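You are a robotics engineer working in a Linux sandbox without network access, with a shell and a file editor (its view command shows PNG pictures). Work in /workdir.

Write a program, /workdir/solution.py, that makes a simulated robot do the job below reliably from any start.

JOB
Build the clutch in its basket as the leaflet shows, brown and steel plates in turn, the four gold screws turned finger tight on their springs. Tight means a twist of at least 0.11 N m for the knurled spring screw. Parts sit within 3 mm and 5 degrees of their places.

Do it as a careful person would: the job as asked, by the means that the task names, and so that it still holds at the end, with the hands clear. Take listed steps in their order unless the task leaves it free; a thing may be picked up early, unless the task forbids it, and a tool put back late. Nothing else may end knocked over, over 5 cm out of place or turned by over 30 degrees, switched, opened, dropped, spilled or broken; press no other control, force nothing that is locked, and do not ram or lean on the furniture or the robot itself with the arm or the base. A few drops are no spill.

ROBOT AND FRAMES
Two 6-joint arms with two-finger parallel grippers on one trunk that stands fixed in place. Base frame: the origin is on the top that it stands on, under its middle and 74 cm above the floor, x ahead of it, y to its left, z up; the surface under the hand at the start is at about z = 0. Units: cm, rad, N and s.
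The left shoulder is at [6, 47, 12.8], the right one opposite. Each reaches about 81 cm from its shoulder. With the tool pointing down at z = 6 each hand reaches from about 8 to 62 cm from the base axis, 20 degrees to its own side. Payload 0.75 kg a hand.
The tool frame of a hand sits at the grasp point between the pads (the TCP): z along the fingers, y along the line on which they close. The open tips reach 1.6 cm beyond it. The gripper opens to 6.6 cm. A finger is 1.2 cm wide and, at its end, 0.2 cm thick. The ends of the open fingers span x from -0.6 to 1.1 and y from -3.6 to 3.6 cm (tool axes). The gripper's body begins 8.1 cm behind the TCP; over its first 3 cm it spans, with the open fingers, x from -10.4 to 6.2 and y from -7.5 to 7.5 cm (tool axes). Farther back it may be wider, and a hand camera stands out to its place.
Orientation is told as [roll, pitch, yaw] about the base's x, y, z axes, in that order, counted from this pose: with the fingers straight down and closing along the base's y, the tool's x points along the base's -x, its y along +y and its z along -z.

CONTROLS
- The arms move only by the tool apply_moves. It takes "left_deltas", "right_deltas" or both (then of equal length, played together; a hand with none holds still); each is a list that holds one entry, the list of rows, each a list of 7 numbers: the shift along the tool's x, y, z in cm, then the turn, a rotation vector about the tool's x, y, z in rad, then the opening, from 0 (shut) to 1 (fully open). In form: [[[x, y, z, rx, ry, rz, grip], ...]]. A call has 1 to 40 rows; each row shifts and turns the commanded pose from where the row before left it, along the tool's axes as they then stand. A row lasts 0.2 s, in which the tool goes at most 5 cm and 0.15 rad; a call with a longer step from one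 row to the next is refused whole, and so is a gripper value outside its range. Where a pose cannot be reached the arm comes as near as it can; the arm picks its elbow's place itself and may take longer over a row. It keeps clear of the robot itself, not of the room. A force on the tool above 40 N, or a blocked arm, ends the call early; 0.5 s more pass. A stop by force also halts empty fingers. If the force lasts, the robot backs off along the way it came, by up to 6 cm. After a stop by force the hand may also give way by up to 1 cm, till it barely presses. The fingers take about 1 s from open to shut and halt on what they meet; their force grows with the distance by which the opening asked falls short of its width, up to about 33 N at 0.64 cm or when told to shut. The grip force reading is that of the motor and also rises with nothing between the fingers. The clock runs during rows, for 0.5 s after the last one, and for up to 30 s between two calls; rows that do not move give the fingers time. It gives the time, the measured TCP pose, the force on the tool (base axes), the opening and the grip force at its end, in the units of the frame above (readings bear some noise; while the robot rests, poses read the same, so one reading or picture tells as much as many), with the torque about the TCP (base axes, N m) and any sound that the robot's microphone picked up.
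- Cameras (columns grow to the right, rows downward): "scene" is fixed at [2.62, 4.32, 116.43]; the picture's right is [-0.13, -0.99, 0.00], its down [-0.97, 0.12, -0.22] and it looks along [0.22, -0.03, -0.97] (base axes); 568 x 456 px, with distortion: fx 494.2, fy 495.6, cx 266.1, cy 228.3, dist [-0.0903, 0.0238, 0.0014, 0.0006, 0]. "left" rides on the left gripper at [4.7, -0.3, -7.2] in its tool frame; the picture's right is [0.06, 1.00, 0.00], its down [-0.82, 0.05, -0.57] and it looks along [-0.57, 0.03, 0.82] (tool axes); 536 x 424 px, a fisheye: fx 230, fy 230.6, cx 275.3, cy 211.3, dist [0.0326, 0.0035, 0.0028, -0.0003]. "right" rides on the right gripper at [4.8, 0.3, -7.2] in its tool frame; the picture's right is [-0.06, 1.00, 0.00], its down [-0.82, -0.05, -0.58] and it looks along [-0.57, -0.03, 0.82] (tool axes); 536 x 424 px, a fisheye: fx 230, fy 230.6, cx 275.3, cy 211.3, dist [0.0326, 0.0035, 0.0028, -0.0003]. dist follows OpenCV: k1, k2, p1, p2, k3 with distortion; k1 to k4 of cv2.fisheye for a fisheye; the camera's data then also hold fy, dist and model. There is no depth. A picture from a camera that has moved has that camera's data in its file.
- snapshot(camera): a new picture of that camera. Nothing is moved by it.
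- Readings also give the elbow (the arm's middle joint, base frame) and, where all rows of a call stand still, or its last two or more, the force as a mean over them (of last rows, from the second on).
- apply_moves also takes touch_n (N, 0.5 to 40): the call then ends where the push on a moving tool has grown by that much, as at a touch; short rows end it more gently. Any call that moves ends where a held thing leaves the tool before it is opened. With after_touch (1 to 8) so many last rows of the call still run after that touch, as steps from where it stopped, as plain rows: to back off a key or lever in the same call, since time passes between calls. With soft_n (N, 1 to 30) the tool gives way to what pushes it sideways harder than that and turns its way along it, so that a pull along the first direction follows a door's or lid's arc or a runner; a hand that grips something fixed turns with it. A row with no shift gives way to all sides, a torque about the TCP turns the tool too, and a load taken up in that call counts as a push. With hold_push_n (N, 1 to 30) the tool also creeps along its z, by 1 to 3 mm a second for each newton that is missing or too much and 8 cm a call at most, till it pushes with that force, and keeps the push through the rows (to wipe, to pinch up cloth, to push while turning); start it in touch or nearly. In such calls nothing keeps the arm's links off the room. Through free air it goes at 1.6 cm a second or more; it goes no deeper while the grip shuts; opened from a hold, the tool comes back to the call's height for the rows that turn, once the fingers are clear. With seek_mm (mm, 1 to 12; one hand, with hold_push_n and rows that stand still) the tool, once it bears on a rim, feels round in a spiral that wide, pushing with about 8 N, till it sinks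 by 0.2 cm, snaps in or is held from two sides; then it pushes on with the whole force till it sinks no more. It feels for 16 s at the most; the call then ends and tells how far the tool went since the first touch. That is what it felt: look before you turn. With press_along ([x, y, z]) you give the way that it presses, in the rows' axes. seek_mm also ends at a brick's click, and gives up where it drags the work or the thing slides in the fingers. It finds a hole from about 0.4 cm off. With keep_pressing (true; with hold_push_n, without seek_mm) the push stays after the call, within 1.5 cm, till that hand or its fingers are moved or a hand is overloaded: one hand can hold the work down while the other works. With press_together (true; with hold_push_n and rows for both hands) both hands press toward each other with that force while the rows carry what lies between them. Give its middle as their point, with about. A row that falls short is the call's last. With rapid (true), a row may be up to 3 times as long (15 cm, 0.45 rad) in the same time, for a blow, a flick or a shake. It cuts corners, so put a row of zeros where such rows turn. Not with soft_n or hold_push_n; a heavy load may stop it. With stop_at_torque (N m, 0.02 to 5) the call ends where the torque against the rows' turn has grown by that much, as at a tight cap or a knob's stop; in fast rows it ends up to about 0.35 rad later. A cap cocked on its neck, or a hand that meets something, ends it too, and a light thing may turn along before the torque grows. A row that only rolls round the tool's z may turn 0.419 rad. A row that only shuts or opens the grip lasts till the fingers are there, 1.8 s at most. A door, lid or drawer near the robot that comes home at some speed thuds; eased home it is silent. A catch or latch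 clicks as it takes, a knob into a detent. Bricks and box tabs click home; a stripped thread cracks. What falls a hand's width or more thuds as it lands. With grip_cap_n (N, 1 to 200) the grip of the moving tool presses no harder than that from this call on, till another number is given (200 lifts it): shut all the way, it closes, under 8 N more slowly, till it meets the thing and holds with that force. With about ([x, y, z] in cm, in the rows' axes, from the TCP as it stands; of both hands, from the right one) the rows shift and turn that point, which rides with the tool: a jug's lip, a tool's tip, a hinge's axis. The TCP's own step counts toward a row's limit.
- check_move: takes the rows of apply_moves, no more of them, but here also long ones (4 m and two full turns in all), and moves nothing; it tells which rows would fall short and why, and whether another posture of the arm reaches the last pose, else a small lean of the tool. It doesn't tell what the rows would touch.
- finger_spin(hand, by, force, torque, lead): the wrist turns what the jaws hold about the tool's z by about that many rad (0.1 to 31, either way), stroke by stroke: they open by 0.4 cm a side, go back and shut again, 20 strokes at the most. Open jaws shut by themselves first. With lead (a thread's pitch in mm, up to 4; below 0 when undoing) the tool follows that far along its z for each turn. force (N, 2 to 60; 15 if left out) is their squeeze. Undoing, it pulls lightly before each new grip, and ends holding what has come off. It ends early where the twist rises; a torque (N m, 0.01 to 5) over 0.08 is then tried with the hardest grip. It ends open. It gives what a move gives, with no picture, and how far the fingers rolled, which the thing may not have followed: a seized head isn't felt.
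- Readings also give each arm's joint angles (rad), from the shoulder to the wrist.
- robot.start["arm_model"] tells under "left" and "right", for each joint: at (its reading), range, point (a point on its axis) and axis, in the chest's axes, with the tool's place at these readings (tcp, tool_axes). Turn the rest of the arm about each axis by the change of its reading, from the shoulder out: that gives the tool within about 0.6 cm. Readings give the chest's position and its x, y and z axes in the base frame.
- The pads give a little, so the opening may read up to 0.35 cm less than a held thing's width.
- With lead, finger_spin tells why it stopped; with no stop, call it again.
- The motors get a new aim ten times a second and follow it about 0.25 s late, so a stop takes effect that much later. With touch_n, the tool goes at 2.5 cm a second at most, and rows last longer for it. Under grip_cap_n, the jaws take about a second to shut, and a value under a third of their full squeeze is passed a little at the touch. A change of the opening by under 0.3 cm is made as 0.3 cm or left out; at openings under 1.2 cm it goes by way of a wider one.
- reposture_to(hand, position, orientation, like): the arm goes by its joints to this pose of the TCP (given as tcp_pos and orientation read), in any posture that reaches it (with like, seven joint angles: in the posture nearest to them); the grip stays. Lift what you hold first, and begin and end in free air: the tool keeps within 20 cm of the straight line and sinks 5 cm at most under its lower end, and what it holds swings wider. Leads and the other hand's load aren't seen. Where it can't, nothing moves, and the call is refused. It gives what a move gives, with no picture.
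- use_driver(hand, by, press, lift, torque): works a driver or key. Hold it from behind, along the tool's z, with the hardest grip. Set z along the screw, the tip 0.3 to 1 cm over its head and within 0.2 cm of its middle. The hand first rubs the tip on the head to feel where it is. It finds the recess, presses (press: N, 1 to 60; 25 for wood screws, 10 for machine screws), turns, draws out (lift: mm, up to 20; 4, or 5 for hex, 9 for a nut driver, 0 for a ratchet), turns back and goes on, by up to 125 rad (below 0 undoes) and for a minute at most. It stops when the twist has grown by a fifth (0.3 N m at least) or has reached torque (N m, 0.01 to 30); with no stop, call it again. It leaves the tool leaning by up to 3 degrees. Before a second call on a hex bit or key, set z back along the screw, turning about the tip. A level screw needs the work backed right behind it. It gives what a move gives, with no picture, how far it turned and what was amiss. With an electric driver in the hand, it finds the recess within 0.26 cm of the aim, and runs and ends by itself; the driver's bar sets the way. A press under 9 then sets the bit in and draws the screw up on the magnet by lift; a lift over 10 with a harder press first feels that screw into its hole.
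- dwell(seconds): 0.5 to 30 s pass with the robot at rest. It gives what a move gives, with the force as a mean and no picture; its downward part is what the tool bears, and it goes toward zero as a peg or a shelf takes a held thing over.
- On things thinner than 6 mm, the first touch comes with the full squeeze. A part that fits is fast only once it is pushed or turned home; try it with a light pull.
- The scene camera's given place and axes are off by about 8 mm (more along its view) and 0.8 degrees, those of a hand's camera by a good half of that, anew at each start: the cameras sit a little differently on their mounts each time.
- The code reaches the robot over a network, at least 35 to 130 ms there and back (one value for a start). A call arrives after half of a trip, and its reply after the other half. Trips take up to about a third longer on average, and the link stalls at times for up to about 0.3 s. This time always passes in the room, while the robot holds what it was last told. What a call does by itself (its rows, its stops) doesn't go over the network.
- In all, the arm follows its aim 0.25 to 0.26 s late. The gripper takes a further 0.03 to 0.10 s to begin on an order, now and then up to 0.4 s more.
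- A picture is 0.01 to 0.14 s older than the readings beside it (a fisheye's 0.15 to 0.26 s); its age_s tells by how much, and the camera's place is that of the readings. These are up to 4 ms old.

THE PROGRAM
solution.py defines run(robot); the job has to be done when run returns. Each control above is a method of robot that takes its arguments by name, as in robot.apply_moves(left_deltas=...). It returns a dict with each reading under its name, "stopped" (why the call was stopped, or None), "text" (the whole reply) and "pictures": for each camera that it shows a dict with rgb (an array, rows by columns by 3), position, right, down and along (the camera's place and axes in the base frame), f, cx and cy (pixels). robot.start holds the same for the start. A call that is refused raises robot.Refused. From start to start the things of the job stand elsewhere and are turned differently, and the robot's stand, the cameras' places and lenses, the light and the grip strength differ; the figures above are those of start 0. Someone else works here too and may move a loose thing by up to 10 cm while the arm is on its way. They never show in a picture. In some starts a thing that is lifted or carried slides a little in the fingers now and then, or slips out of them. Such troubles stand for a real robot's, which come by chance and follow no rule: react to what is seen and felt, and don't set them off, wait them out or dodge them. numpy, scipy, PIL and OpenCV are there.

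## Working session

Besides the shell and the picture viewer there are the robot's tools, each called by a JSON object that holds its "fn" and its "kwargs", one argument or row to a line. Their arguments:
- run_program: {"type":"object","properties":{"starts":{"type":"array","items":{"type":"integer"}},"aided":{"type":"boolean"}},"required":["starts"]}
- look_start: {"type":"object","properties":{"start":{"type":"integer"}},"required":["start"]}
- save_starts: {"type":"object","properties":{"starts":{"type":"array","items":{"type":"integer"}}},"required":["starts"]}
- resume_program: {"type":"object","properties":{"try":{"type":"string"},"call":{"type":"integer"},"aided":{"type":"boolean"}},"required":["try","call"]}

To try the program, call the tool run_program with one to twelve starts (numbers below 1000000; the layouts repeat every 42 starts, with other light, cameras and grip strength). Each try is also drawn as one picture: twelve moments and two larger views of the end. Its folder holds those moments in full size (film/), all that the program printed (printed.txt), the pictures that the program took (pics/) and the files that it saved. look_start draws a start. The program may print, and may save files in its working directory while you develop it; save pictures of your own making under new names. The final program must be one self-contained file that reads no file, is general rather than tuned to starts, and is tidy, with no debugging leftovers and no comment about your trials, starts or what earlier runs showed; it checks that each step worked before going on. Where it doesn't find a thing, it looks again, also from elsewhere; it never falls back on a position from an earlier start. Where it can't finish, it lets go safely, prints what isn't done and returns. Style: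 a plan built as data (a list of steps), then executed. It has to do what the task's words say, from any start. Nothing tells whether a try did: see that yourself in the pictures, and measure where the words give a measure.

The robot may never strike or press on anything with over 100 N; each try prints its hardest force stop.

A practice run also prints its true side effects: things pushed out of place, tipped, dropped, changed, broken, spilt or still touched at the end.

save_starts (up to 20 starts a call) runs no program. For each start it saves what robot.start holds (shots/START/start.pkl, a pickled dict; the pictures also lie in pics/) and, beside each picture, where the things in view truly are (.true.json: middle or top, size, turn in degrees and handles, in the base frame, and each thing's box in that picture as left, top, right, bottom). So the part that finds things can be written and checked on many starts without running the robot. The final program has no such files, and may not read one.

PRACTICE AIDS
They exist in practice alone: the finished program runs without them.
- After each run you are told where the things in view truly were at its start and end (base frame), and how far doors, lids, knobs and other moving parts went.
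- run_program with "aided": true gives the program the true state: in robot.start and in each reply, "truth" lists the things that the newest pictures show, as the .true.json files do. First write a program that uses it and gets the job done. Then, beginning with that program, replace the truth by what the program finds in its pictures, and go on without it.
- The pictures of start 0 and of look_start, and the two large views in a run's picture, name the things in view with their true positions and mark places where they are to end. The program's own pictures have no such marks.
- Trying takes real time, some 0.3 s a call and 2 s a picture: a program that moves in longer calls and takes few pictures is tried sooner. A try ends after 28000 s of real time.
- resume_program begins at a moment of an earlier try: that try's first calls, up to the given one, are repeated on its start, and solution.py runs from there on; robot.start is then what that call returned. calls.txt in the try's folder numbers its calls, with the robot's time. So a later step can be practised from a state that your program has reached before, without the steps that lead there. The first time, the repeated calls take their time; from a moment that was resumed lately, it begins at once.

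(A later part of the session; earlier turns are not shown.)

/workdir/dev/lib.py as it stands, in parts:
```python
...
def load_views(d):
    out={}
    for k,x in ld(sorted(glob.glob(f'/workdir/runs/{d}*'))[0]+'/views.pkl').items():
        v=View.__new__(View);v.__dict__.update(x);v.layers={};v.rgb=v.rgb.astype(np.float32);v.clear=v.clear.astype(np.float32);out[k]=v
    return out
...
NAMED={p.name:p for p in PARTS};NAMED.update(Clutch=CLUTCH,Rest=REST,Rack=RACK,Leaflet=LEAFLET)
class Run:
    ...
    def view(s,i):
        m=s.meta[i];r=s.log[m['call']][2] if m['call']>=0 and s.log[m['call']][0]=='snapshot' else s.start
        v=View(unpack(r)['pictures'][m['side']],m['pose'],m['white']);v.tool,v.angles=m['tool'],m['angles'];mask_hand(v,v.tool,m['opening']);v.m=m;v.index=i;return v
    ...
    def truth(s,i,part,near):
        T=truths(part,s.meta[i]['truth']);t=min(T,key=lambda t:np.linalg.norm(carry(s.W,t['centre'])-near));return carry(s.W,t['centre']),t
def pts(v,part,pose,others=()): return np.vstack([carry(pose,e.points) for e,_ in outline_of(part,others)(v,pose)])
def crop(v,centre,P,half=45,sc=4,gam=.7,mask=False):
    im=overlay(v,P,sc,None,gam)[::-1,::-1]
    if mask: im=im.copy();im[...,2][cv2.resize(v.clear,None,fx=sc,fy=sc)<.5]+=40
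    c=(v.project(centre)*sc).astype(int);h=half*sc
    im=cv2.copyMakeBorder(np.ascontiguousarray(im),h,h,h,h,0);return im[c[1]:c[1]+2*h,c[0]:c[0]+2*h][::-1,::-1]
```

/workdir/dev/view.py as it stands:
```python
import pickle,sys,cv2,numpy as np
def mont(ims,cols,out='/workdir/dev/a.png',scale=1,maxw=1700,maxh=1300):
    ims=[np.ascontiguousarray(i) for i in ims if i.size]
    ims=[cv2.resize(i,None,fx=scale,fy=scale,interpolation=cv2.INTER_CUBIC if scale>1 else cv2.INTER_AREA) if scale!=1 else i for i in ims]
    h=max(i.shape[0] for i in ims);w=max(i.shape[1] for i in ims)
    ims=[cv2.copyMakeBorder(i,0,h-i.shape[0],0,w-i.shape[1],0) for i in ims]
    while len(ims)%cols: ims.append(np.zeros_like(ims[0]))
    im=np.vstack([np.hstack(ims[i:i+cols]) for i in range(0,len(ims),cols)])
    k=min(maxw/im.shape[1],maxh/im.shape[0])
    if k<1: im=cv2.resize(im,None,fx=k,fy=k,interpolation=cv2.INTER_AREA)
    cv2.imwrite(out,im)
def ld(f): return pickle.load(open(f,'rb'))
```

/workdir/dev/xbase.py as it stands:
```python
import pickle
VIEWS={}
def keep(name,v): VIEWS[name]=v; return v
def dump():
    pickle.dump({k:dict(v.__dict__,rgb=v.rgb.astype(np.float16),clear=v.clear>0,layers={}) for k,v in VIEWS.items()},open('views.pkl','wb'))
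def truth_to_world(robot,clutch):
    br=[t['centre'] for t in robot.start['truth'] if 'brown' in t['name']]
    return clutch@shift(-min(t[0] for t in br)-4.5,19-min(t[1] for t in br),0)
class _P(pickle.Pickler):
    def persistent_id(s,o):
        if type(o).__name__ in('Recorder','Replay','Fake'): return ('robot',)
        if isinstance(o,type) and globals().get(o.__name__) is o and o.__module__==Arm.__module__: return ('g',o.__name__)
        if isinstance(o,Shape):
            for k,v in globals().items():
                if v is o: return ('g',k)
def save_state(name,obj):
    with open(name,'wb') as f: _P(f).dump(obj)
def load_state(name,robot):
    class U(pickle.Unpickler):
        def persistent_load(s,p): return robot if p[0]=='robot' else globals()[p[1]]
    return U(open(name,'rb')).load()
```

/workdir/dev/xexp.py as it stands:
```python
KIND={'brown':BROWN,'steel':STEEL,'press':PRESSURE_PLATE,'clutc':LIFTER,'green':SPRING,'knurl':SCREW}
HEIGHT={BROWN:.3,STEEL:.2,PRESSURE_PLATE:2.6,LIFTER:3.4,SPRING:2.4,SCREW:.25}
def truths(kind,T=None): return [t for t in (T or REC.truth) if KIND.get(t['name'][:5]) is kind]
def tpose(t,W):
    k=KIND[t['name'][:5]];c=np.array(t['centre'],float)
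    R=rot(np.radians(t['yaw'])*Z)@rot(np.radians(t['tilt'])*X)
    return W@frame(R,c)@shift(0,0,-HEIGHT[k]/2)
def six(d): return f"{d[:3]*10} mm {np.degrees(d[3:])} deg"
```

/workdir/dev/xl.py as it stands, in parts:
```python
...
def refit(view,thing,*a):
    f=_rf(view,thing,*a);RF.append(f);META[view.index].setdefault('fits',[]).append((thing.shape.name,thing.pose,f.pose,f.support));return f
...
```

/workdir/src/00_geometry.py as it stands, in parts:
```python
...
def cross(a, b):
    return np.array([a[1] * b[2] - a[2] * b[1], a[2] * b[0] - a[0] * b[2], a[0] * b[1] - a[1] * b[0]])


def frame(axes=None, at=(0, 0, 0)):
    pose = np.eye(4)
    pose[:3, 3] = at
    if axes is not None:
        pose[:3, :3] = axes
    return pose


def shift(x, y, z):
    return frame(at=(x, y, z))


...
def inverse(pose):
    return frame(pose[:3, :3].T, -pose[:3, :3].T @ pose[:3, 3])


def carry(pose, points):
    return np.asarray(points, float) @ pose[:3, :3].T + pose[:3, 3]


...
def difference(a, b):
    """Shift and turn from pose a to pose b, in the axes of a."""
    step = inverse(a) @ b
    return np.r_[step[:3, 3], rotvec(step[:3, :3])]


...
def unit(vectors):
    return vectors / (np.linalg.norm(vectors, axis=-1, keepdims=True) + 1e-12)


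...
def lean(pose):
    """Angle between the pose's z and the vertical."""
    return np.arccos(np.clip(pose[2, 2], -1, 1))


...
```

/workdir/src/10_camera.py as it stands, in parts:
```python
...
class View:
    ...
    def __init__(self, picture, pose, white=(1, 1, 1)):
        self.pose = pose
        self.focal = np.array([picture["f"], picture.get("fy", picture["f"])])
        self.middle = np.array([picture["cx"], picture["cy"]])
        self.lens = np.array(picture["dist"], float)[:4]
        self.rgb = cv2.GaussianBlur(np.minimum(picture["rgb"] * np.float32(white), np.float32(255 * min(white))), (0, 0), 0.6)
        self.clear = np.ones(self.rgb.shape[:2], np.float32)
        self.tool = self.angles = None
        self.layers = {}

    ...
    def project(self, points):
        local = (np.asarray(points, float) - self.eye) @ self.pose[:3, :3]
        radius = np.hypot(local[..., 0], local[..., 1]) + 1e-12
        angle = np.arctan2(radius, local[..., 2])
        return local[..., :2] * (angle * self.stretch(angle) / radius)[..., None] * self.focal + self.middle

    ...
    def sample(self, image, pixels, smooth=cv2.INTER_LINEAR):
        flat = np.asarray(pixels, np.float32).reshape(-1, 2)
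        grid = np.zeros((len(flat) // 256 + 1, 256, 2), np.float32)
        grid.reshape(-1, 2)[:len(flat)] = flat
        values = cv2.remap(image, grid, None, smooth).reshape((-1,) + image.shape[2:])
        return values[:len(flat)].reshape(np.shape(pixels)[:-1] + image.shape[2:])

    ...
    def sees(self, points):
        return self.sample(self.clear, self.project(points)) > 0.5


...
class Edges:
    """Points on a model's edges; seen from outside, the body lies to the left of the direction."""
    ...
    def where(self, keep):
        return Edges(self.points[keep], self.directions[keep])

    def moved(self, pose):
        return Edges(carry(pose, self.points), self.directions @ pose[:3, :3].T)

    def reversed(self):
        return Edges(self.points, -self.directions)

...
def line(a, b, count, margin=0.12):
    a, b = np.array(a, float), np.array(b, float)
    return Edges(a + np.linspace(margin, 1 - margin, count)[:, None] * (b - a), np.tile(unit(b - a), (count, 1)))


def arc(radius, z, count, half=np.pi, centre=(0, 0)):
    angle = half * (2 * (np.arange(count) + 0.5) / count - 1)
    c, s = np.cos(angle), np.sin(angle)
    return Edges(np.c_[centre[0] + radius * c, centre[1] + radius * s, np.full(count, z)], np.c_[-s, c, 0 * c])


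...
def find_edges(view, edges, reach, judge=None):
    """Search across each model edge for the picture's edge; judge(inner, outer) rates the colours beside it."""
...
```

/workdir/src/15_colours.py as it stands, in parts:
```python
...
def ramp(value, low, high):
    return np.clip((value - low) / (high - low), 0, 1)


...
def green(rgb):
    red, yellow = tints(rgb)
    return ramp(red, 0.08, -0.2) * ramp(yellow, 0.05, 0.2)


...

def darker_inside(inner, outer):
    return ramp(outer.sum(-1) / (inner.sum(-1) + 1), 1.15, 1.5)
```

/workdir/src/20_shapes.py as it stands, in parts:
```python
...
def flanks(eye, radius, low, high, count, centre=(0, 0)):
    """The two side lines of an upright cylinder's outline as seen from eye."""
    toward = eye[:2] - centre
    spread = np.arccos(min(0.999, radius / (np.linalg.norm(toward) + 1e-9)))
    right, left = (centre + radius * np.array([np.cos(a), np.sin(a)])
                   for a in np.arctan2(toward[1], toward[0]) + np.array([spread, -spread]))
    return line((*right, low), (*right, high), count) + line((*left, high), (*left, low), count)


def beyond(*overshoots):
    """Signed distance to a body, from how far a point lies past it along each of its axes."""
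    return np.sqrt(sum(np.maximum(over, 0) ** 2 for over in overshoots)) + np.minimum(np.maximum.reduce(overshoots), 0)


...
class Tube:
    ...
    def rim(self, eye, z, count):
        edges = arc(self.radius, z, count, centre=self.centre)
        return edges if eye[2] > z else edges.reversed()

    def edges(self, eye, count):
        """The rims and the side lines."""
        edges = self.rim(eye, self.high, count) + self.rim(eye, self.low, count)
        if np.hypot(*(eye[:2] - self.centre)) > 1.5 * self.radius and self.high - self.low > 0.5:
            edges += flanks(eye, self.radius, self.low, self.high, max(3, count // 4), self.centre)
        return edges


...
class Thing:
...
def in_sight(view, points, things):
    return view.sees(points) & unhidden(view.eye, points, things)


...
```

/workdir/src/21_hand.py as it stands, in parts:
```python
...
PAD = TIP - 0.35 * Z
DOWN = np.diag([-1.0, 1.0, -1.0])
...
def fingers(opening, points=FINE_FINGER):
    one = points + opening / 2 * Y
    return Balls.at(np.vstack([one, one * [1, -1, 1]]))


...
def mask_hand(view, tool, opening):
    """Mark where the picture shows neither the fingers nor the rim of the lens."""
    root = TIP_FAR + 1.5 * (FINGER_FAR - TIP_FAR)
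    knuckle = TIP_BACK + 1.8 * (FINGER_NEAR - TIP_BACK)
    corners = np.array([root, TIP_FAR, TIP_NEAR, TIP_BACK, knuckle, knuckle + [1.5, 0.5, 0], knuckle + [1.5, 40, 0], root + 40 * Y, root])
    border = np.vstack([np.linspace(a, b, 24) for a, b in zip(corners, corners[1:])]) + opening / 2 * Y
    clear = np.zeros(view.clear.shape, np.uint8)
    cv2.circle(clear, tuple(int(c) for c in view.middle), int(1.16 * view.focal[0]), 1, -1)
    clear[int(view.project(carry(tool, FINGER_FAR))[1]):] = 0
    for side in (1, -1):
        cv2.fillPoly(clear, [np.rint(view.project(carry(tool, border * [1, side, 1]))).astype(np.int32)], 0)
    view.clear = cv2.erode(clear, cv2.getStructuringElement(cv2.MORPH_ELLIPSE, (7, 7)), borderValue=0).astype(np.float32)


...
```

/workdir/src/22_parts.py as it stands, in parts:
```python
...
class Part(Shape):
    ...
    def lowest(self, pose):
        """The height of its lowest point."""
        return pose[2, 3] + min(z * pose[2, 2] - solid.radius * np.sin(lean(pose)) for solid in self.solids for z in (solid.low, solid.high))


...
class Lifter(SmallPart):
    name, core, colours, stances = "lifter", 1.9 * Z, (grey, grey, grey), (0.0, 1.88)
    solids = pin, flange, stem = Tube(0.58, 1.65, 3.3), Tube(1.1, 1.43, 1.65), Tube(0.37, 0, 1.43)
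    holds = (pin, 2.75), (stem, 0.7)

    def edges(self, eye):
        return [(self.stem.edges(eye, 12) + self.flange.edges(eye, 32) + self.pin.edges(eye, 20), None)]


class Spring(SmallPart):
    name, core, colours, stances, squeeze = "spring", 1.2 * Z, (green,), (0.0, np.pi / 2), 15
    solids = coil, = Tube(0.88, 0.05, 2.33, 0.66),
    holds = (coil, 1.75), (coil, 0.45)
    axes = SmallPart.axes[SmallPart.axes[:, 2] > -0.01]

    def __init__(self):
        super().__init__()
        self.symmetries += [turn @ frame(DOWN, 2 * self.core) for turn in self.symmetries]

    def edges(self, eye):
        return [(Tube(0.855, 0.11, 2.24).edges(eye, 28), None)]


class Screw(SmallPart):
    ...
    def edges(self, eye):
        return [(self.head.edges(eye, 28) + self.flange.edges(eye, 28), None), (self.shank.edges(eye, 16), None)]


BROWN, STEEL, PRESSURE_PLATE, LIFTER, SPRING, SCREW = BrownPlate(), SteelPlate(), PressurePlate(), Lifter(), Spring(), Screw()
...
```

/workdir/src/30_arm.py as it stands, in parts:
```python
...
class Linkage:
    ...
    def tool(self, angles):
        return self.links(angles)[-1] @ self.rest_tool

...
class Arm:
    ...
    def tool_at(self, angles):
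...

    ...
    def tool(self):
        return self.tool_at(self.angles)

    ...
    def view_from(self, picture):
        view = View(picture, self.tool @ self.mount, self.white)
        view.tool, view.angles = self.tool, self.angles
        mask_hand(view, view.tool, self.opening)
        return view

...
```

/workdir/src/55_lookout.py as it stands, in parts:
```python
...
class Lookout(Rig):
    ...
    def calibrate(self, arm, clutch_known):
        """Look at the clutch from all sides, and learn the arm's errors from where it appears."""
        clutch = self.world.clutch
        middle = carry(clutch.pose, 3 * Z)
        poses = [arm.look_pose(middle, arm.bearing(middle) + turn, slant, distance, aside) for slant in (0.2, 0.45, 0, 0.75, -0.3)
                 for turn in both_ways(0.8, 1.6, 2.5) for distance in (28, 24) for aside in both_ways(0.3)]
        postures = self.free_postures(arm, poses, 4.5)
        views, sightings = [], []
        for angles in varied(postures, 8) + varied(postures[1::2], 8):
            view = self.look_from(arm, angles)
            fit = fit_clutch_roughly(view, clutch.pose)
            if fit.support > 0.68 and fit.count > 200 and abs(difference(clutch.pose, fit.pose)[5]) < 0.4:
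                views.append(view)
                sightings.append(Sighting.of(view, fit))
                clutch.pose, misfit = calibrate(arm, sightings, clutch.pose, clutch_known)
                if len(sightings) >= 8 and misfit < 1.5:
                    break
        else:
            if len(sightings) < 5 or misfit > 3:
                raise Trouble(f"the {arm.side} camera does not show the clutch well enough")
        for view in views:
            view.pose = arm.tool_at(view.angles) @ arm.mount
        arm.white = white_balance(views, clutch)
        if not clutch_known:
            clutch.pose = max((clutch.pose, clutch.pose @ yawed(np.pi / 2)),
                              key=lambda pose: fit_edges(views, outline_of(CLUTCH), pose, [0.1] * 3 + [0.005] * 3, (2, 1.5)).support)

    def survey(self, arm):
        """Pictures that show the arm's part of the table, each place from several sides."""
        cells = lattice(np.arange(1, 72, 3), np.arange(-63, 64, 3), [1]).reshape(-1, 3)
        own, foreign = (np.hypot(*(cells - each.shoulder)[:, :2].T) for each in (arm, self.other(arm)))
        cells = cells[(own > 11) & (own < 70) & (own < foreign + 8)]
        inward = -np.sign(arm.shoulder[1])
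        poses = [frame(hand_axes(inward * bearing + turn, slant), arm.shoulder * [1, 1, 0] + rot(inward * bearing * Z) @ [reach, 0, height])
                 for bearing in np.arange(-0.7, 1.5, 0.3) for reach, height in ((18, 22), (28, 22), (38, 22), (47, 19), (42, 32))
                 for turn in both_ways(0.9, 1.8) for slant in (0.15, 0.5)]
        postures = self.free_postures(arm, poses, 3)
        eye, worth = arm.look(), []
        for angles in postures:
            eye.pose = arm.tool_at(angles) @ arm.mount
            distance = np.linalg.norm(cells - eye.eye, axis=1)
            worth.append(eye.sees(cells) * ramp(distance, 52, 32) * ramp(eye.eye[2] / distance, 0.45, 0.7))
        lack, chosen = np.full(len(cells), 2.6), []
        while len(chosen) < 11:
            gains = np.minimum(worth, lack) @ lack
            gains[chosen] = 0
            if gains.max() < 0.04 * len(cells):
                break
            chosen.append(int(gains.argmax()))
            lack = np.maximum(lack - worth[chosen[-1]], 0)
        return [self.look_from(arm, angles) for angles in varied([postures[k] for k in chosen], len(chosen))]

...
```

View /workdir/dev/a.png

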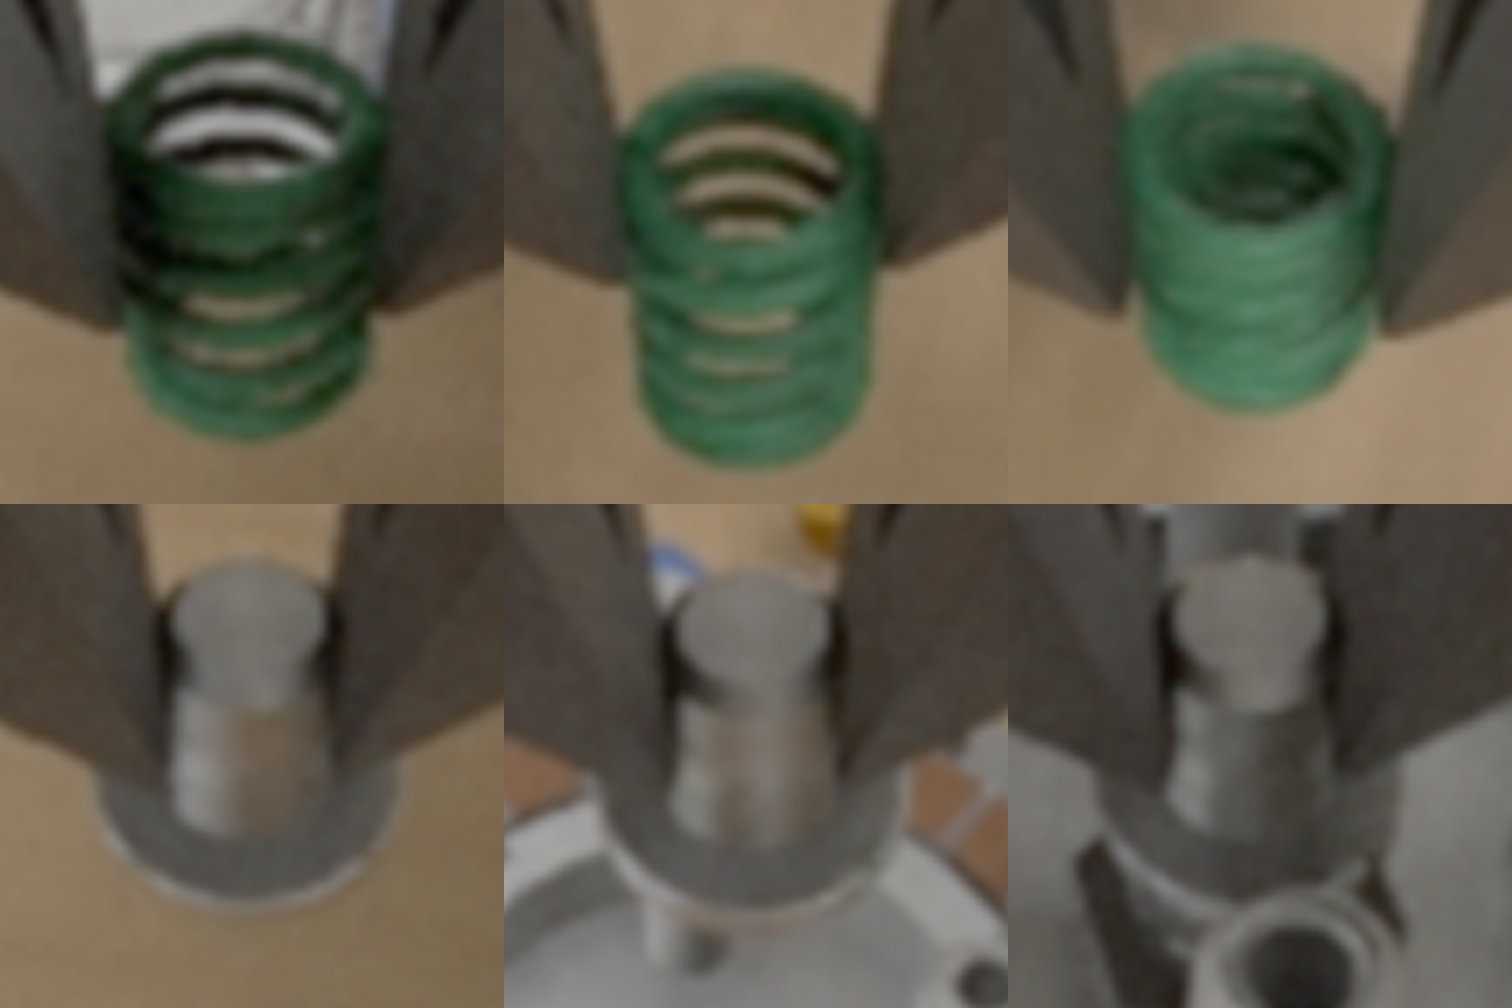

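```bash
cd /workdir; python - <<'E'
import os;os.chdir('/workdir')
def sub(f,a,b,n=1):
    s=open(f).read(); assert s.count(a)>=1,(f,a); open(f,'w').write(s.replace(a,b) if n==0 else s.replace(a,b,n))
sub('src/20_shapes.py','''def beyond(''','''def wire_ring(eye, radius, wire, z, way):
    """The outline of a ring of round wire, on its upper (way 1) or lower (way -1) side: the outer and the inner part."""
    ring = arc(radius, z, 28) + arc(radius, z, 28).reversed()
    out = unit(np.cross(ring.directions, eye - ring.points))
    edges, outer = Edges(ring.points + wire * out, ring.directions), (out * ring.points)[:, :2].sum(1) > 0
    return edges.where((way * out[:, 2] > 0) & outer), edges.where((way * out[:, 2] > 0.3) & ~outer)


def beyond(''')
sub('src/15_colours.py','''def darker_inside''','''def green_ends(inner, outer):
    return ramp(green(inner) - green(outer), 0.0, 0.4)


def darker_inside''')
sub('src/10_camera.py','''        return self.sample(self.clear, self.project(points)) > 0.5
''','''        pixels = self.project(points)
        between = np.abs((points - self.tool[:3, 3]) @ self.tool[:3, 1]) < self.opening / 2 + 0.15
        return np.where(between, self.sample(self.field, pixels), self.sample(self.clear, pixels)) > 0.5
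''')
sub('src/10_camera.py','''        self.clear = np.ones(self.rgb.shape[:2], np.float32)
        self.tool = self.angles = None
''','''        self.field = self.clear = self.tool = self.angles = self.opening = None
''')
sub('src/21_hand.py','''    """Mark where the picture shows neither the fingers nor the rim of the lens."""''','''    """Mark the field of the lens, and the part of it that is clear of the fingers."""''')
sub('src/21_hand.py','''    clear = np.zeros(view.clear.shape, np.uint8)''','''    clear = np.zeros(view.rgb.shape[:2], np.uint8)''')
sub('src/21_hand.py','''[1]):] = 0
''','''[1]):] = 0
    view.tool, view.opening, view.field = tool, opening, clear.astype(np.float32)
''')
sub('src/30_arm.py','''        view.tool, view.angles = self.tool, self.angles
        mask_hand(view, view.tool, self.opening)''','''        view.angles = self.angles
        mask_hand(view, self.tool, self.opening)''')
sub('src/55_lookout.py','''            eye.pose = arm.tool_at(angles) @ arm.mount
''','''            eye.tool, eye.pose = arm.tool_at(angles), arm.tool_at(angles) @ arm.mount
''')
sub('src/55_lookout.py','''            view.pose = arm.tool_at(view.angles) @ arm.mount
''','''            view.tool, view.pose = arm.tool_at(view.angles), arm.tool_at(view.angles) @ arm.mount
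''')
sub('dev/lib.py',"v.clear=v.clear.astype(np.float32);","v.clear=v.field=v.clear.astype(np.float32);v.opening=0;")
E
cat > dev/dims2.py <<'E'
from lib import *
def samples(part):
    out=[]
    for d in('018_start37','019_start7','019_start19','019_start30'):
        V=load_views(d)
        for k,v in V.items():
            if part.name in k and k.startswith('close') and abs(abs(v.guess[2,2])-1)<.002 and abs(part.lowest(v.guess))<.1:
                P=frame(DOWN if part is SCREW else np.eye(3),v.guess[:3,3]);P[2,3]-=part.lowest(P)-(.05 if part is SPRING else 0);out.append((v,P))
    for d in sys.argv[2:]:
      R=Run(d)
      for i,m in enumerate(R.meta):
        if m.get('fits') and m['fits'][0][0]==part.name and not m['load'] and len(m['fits'])==1:
            g=m['fits'][0][2];c,t=R.truth(i,part,carry(g,part.core))
            if t['tilt'] in(0,180) and t['foot_top_z'][0]<.05:
                P=frame(DOWN if part is SCREW else np.eye(3),g[:3,3]);P[2,3]-=part.lowest(P)-(.05 if part is SPRING else 0);out.append((R.view(i),P))
    return out
def calib(part,model,p0,sig,S):
    p=np.array(p0,float);xy=np.zeros((len(S),2))
    for reach in(5,3,2,1.5,1.5):
        F=[]
        for k,(v,P) in enumerate(S):
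            Q=shift(*xy[k],0)@P;eye=carry(inverse(Q),v.eye);G=model(eye,p);keep=[in_sight(v,carry(Q,e.points),[Thing(part,Q)]) for e,_ in G]
            f=[find_edges(v,e.where(kp).moved(Q),reach,j) if kp.any() else (np.zeros((0,2)),np.zeros((0,2)),np.zeros(0)) for (e,j),kp in zip(G,keep)]
            F.append((eye,keep,f))
        def res(x,split=False):
            o=[]
            for k,((v,P),(eye,keep,f)) in enumerate(zip(S,F)):
                Q=shift(*x[len(p)+2*k:len(p)+2*k+2],0)@P
                o.append([((v.project(carry(Q,e.points[kp]))-s)*n).sum(1)*(t if not split else np.where(t>.25,1,np.nan)) for (e,_),kp,(s,n,t) in zip(model(eye,x[:len(p)]),keep,f)])
            return o if split else np.concatenate([y for x_ in o for y in x_]+[(x[:len(p)]-p0)/sig*.4])
        x=least_squares(res,np.r_[p,xy.ravel()],loss='cauchy',f_scale=max(.4,reach/4),max_nfev=8).x;p=x[:len(p)];xy=x[len(p):].reshape(-1,2)
    o=res(x,True);print(len(S),'views',np.round(p,3))
    for g in range(len(o[0])):
        r=np.concatenate([y[g] for y in o]);print(' group',g,len(r),'median %.2f'%np.nanmedian(r),'mad %.2f'%np.nanmedian(abs(r)),'support %.2f'%np.mean(abs(r)<.9))
    ims=[crop(v,carry(P,part.core),[carry(shift(*xy[k],0)@P,e.points[kp]) for (e,_),kp in zip(model(F[k][0],p),F[k][1])],28,5,.6) for k,(v,P) in enumerate(S)]
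    mont(ims[:6]+ims[-6:],6);return p
if __name__=='__main__':
  part=NAMED[sys.argv[1]];S=samples(part)
  if part is SPRING:
    def model(eye,p):
        def wr(r,w,z,way):
            a=wire_ring(eye,.77,.11,z0[way],way);b=wire_ring(eye,r,w,z,way)
            ring=arc(.77,z0[way],28)+arc(.77,z0[way],28).reversed();out=unit(np.cross(ring.directions,eye-ring.points));outer=(out*ring.points)[:,:2].sum(1)>0
            r2=arc(r,z,28)+arc(r,z,28).reversed();e=Edges(r2.points+w*out,ring.directions)
            return e.where((way*out[:,2]>0)&outer),e.where((way*out[:,2]>.3)&~outer)
        z0={1:2.28,-1:.12};t=wr(p[0],p[1],p[2],1);b=wr(p[0],p[1],p[3],-1)
        return [(t[0],green_ends),(b[0],green_ends),(flanks(eye,p[4],.1,2.3,8),green_ends),(t[1],None)]
    calib(part,model,[.77,.11,2.28,.12,.88],np.array([.1,.1,.1,.001,.1]),S)
  if part is LIFTER:
    def model(eye,p):
        return [(arc(p[0],p[1],16),None),(arc(p[2],p[3],20),None),(flanks(eye,p[2],1.8,3.1,5),None),(arc(p[2],p[4],20),None),(arc(p[5],p[4],32),None),(arc(p[5],p[6],32),None),(flanks(eye,p[7],.1,1.3,5)+arc(p[7],p[8],12),None)]
    calib(part,model,[.47,3.4,.58,3.15,1.65,1.1,1.43,.37,.05],np.array([.1]*9),S)
  if part is SCREW:
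    def model(eye,p):
        return [(Tube(p[0],0,0).rim(eye,p[1],28),None),(flanks(eye,p[0],.25,1.25,5),None),(Tube(p[2],0,0).rim(eye,p[3],28),None),(Tube(p[2],0,0).rim(eye,p[4],28),None),(Tube(p[5],0,0).rim(eye,p[6],12),None),(flanks(eye,p[5],-1,0,4)+Tube(p[5],0,0).rim(eye,p[3],12),None)]
    calib(part,model,[.81,1.35,.95,0,.15,.29,-1.1],np.array([.1,.001,.1,.1,.1,.1,.1]),S)
E
cd dev; python dims2.py spring 021; cp a.png a1.png; python dims2.py lifter 021; cp a.png a2.png; python dims2.py screw; python -c "
import cv2,numpy as np
i=[cv2.imread(f) for f in('a1.png','a2.png','a.png')];cv2.imwrite('a.png',np.vstack(i))"
```

```text
29 views [0.727 0.126 2.16  0.12  0.854]
 group 0 448 median 0.00 mad 0.25 support 0.83
 group 1 361 median 0.00 mad 0.16 support 0.98
 group 2 464 median 0.00 mad 0.16 support 0.98
 group 3 151 median -0.01 mad 0.16 support 0.99
3 views [0.457 3.436 0.58  3.215 1.638 1.11  1.619 0.338 0.065]
 group 0 48 median -0.00 mad 0.21 support 0.96
 group 1 60 median -0.05 mad 0.33 support 0.83
 group 2 30 median -0.12 mad 0.42 support 0.87
 group 3 34 median 0.12 mad 0.24 support 0.88
 group 4 79 median 0.01 mad 0.31 support 0.97
 group 5 79 median -0.00 mad 0.25 support 0.99
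 group 6 1 median 0.04 mad 0.04 support 1.00
12 views [ 0.806  1.35   0.948 -0.033 -0.02   0.287 -1.125]
 group 0 174 median -0.01 mad 0.22 support 0.89
 group 1 42 median 0.81 mad 0.83 support 0.55
 group 2 332 median -0.00 mad 0.15 support 0.95
 group 3 331 median 0.00 mad 0.14 support 0.95
 group 4 144 median -0.17 mad 0.20 support 0.95
 group 5 183 median 0.23 mad 0.29 support 0.88
```

View /workdir/dev/a.png

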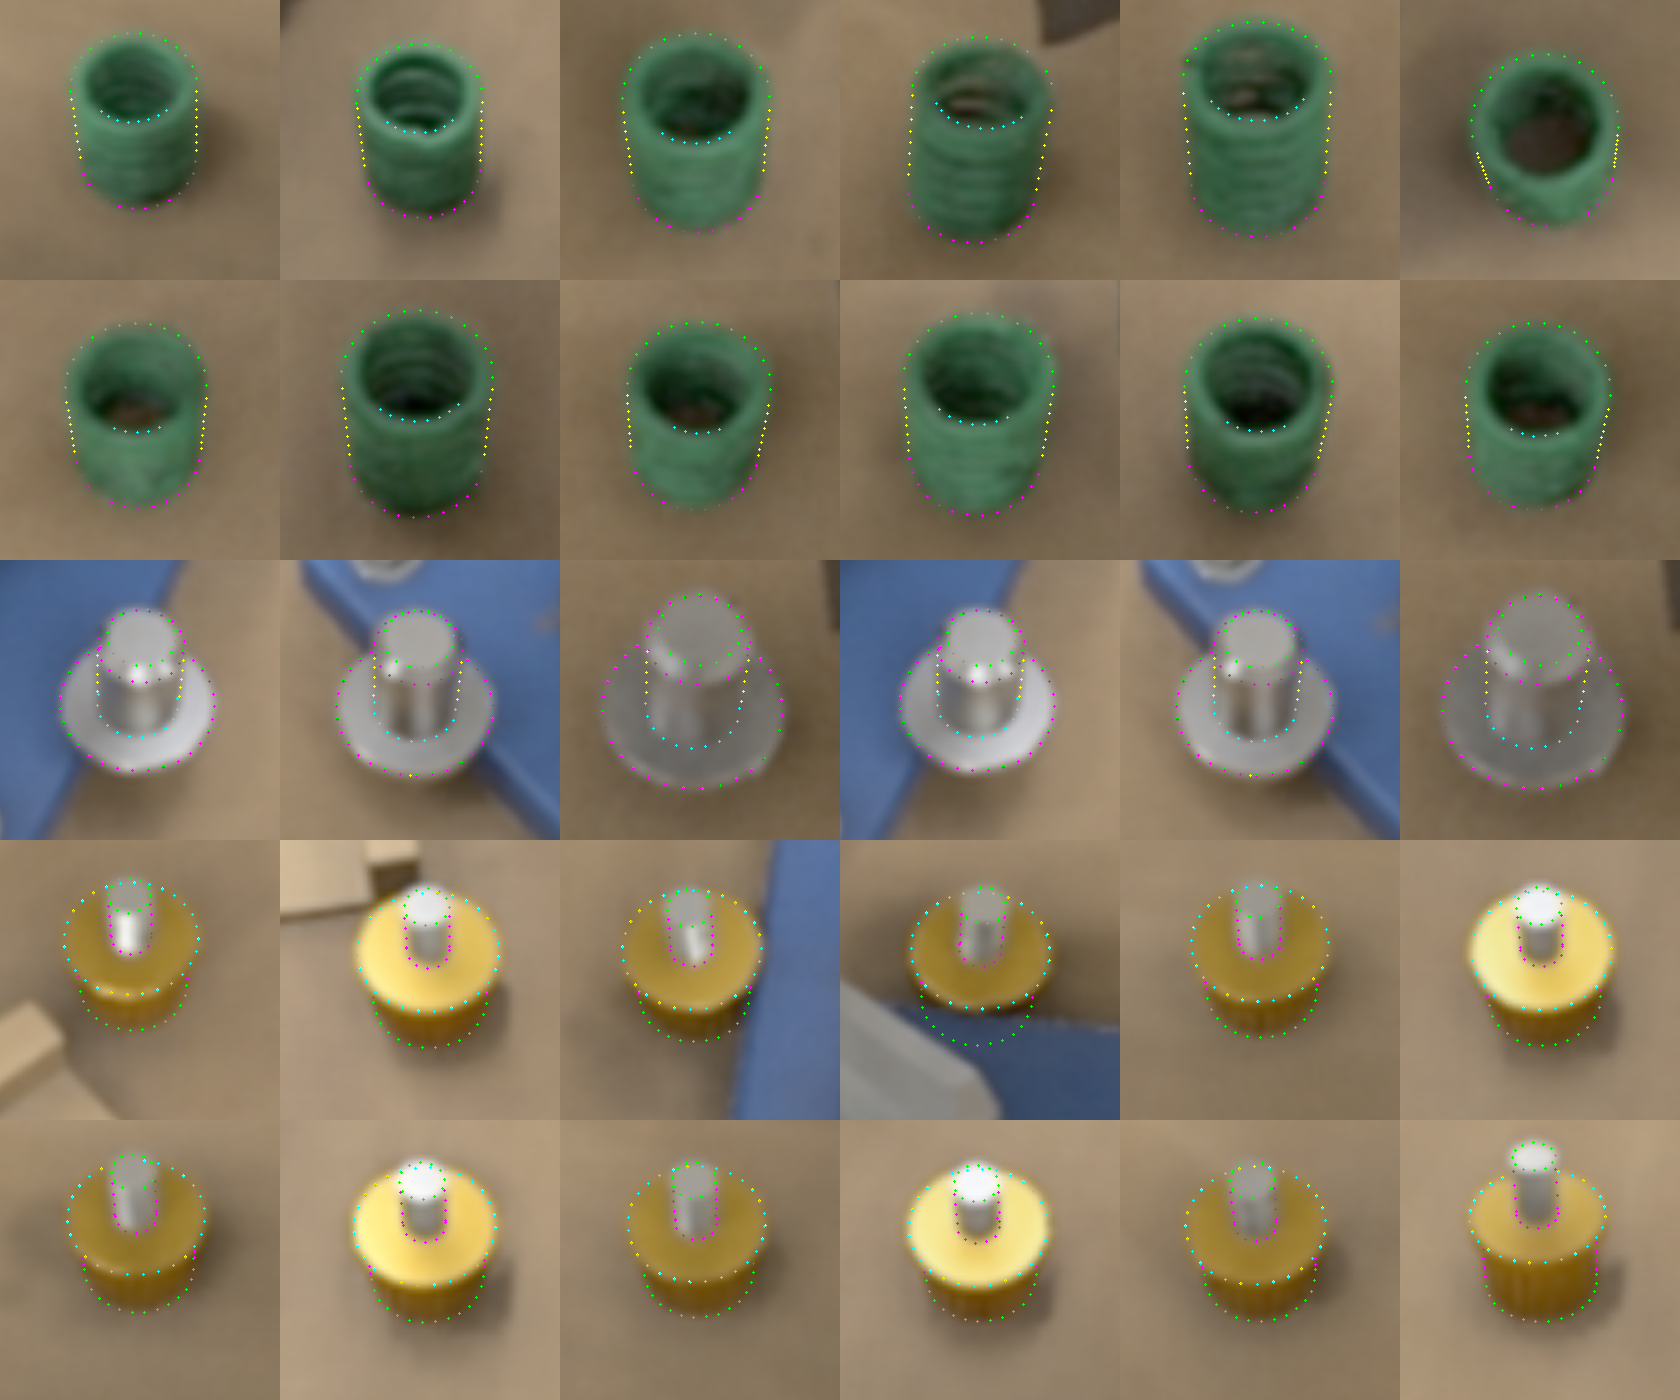

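```bash
cd /workdir; python - <<'E'
import os;os.chdir('/workdir')
def sub(f,a,b,n=1):
    s=open(f).read(); assert s.count(a)>=1,(f,a); open(f,'w').write(s.replace(a,b) if n==0 else s.replace(a,b,n))
sub('src/22_parts.py','''        return [(Tube(0.855, 0.11, 2.24).edges(eye, 28), None)]
''','''        (top, top_bore), (bottom, bottom_bore) = wire_ring(eye, 0.727, 0.126, 2.22, 1), wire_ring(eye, 0.727, 0.126, 0.18, -1)
        sides = flanks(eye, 0.854, 0.15, 2.25, 8) if np.hypot(*eye[:2]) > 1.5 else top_bore.where([])
        return [(top + bottom + sides, green_ends), (top_bore + bottom_bore, None)]
''')
sub('src/22_parts.py','Tube(0.88, 0.05, 2.33, 0.66)','Tube(0.85, 0.06, 2.34, 0.62)')
sub('src/22_parts.py','''        sides = flanks(eye, 0.854, 0.15, 2.25, 8) if np.hypot(*eye[:2]) > 1.5 else top_bore.where([])
        return [(top + bottom + sides, green_ends), (top_bore + bottom_bore, None)]''','''        return [(top + bottom + flanks(eye, 0.854, 0.15, 2.25, 8), green_ends), (top_bore + bottom_bore, None)]''')
sub('src/20_shapes.py','''    """The two side lines of an upright cylinder's outline as seen from eye."""''','''    """The two side lines of an upright cylinder's outline as seen from eye; none where it is seen end on."""''')
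sub('src/20_shapes.py','''    return line((*right, low), (*right, high), count) + line((*left, high), (*left, low), count)''','''    count *= int(spread > 0.85)
    return line((*right, low), (*right, high), count) + line((*left, high), (*left, low), count)''')
sub('src/20_shapes.py','''        edges = self.rim(eye, self.high, count) + self.rim(eye, self.low, count)
        if np.hypot(*(eye[:2] - self.centre)) > 1.5 * self.radius and self.high - self.low > 0.5:
            edges += flanks(eye, self.radius, self.low, self.high, max(3, count // 4), self.centre)
        return edges
''','''        sides = flanks(eye, self.radius, self.low, self.high, max(3, count // 4), self.centre)
        return self.rim(eye, self.high, count) + self.rim(eye, self.low, count) + sides

    def thin_edge(self, eye, count):
        """The two rims of a thin disc run together in a picture, and the one on the face in view shows more."""
        edges = self.rim(eye, (self.low + self.high) / 2, count)
        face = np.clip((eye[2] - self.low) / 2, -1, 1) * (self.high - self.low) / 2
        near = np.clip(unit(edges.points * [1, 1, 0]) @ unit(eye * [1, 1, 0]), 0, 1)
        return Edges(edges.points + face * (1 - 0.6 * near)[:, None] * Z, edges.directions)
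''')
sub('src/22_parts.py','Tube(0.58, 1.65, 3.3), Tube(1.1, 1.43, 1.65)','Tube(0.58, 1.65, 3.22), Tube(1.11, 1.43, 1.65)')
sub('src/22_parts.py','''        return [(self.stem.edges(eye, 12) + self.flange.edges(eye, 32) + self.pin.edges(eye, 20), None)]''','''        tip = arc(0.457, 3.42, 16)
        return [(self.stem.edges(eye, 12) + self.flange.thin_edge(eye, 32) + self.pin.edges(eye, 20) + tip, None)]''')
sub('src/22_parts.py','self.flange.edges(eye, 28), None)','self.flange.thin_edge(eye, 32), None)')
E
cat > dev/t4.py <<'E'
from lib import *
R=Run(sys.argv[1]);ims=[];anchor=None;last=None
SIG=[.12,.04,.1,.03,.06,.03]
for i in eval(sys.argv[2]):
    m=R.meta[i]
    if not m['load'] or not m.get('fits'): continue
    p=NAMED[m['load']];v=R.view(i)
    if not R.meta[i-1]['load'] or R.meta[i-1]['side']!=m['side'] or anchor is None: anchor=m['held'];print('--',p.name)
    f=refit(v,Thing(p,v.tool@anchor),[],v.tool@frame(at=PAD),SIG,(6,4,3,2,1.5))
    pose=(R.clutch@inverse(m['clutch']) if 'clutch' in m else np.eye(4))@f.pose;mid=carry(pose,HEIGHT[p]/2*Z);c,t=R.truth(i,p,mid)
    d=difference(frame(at=PAD),inverse(v.tool)@f.pose@inverse(anchor)@frame(at=PAD))
    print(i,'sup %.2f n%d'%(f.support,f.count),'from anchor',np.round(d[:3]*10,1),np.round(np.degrees(d[3:]),1),'err(tool)',np.round((mid-c)@v.tool[:3,:3]*10,1),'tilt',t['tilt'],round(np.degrees(lean(pose))))
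    ims.append(crop(v,carry(f.pose,p.core),[pts(v,p,f.pose)],36,4,.6))
mont(ims[::max(1,len(ims)//12)][:12],6)
E
cd dev; python t4.py 021 "list(range(90,99))+list(range(121,128))+list(range(158,182))"
```

```text
-- lifter
90 sup 0.75 n71 from anchor [-0.9 -0.1  0.1] [ 0.1 -3.8 -0. ] err(tool) [-5.5 -0.3 -0.7] tilt 1 5
91 sup 0.76 n71 from anchor [-0.8 -0.  -0.4] [ 0.  -3.3  0. ] err(tool) [-1.4  0.1  0.1] tilt 3 2
92 sup 0.74 n74 from anchor [-0.2  0.  -0.5] [-0.2  0.1  0. ] err(tool) [ 0.1 -0.  -0.7] tilt 9 8
93 sup 0.71 n76 from anchor [ 0.  -0.  -0.6] [-0.1  1.7  0. ] err(tool) [ 0.3 -0.3 -0.5] tilt 3 3
94 sup 0.75 n76 from anchor [ 0.   0.  -0.8] [-0.3  1.5  0. ] err(tool) [-0.2 -0.  -0.3] tilt 2 3
95 sup 0.78 n72 from anchor [-0.8 -0.2 -0.1] [ 1.1 -3.  -0.1] err(tool) [-1.9 -0.2  0. ] tilt 1 5
96 sup 0.72 n76 from anchor [-0.  -0.  -0.6] [-0.1  1.5  0. ] err(tool) [-0.5 -0.5 -0.8] tilt 4 3
97 sup 0.74 n76 from anchor [-0.2  0.  -0.5] [-0.1  1.2  0. ] err(tool) [-0.9 -0.2 -0.2] tilt 4 4
98 sup 0.67 n76 from anchor [ 0.1 -0.  -0.6] [-0.   2.2  0. ] err(tool) [-0.5 -0.4 -0.7] tilt 4 4
-- spring
121 sup 0.87 n53 from anchor [-1.2 -0.   0.6] [ 0.  -0.3  0. ] err(tool) [-1.5 -0.6  0.8] tilt 1 0
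122 sup 0.91 n53 from anchor [-1.   0.   0.5] [ 0.1 -0.4 -0. ] err(tool) [-0.6 -0.1 -0.3] tilt 8 8
123 sup 0.83 n53 from anchor [-1.1  0.   0.5] [ 0.2 -0.4 -0. ] err(tool) [-1.  -0.3 -0.3] tilt 9 9
124 sup 0.89 n53 from anchor [-1.1 -0.   0.5] [ 0.2 -0.6  0. ] err(tool) [-0.8 -0.1  0.2] tilt 9 9
125 sup 0.91 n53 from anchor [-1.1  0.   0.6] [ 0.5 -0.3 -0.1] err(tool) [-1.2 -0.2 -0.2] tilt 9 9
126 sup 0.85 n53 from anchor [-1.1  0.   0.6] [ 0.2 -0.4 -0. ] err(tool) [-0.8  0.6  0.2] tilt 9 9
127 sup 0.79 n56 from anchor [-0.8 -0.  -1.5] [  0.1 -13.4   0.1] err(tool) [-0.3 -0.1  0.3] tilt 22 23
-- spring
158 sup 0.83 n54 from anchor [-0.6  0.1  0. ] [-0.4 -0.5  0.1] err(tool) [-1.4  0.   1.7] tilt 1 1
159 sup 0.80 n54 from anchor [-0.8  0.1  0.4] [ 0.1 -0.  -0.1] err(tool) [-1.7  0.1  1.8] tilt 7 7
-- spring
163 sup 0.91 n54 from anchor [0.6 0.  2.6] [-0.1  1.1  0. ] err(tool) [ 0.   1.1 -2.1] tilt 1 1
164 sup 0.87 n54 from anchor [0.4 0.1 2.9] [ 0.7  1.4 -0.1] err(tool) [-0.7  1.3 -0.3] tilt 3 2
-- spring
168 sup 0.90 n48 from anchor [ 1.  -0.  -0.4] [ 0.8 -1.7  0.1] err(tool) [-0.2  0.8 -1. ] tilt 1 2
169 sup 0.98 n48 from anchor [ 1.2 -0.  -0.9] [ 1.1 -1.6  0.1] err(tool) [-0.6  0.  -0.8] tilt 7 8
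-- spring
173 sup 0.96 n53 from anchor [-0.3 -0.  -0.5] [ 0.1 -0.4 -0. ] err(tool) [-2.7 -0.  -1.2] tilt 0 1
174 sup 0.91 n53 from anchor [ 0.2 -0.   1.3] [ 0.2 -0.7 -0. ] err(tool) [ 1.5  0.4 -2.5] tilt 6 7
-- spring
178 sup 0.96 n57 from anchor [ 0.5  0.1 -0.6] [-0.2 -0.4 -0. ] err(tool) [-0.1 -1.  -0.4] tilt 0 1
179 sup 0.86 n57 from anchor [0.8 0.1 0.8] [ 0.  -0.3 -0. ] err(tool) [ 0.1 -0.4 -1.4] tilt 4 5
180 sup 0.93 n57 from anchor [0.7 0.  1. ] [-0.4  0.  -0. ] err(tool) [-0.1  0.4 -0.7] tilt 7 8
181 sup 0.93 n58 from anchor [0.7 0.1 1. ] [-0.3 -0.1 -0. ] err(tool) [-0.4 -0.3 -0.7] tilt 7 8
```

```bash
cd /workdir/dev; python - <<'E'
from lib import *
R=Run('021');ims=[];anchor=R.meta[90]['held'];p=LIFTER
for i in (90,91,93,95,96,98):
    v=R.view(i);f=refit(v,Thing(p,v.tool@anchor),[],v.tool@frame(at=PAD),[.12,.04,.1,.03,.06,.03],(6,4,3,2,1.5))
    ims.append(crop(v,carry(f.pose,p.core+.3*Z),[pts(v,p,f.pose)],32,8,.6))
mont(ims,3)
E
```

```text
(no output)
```

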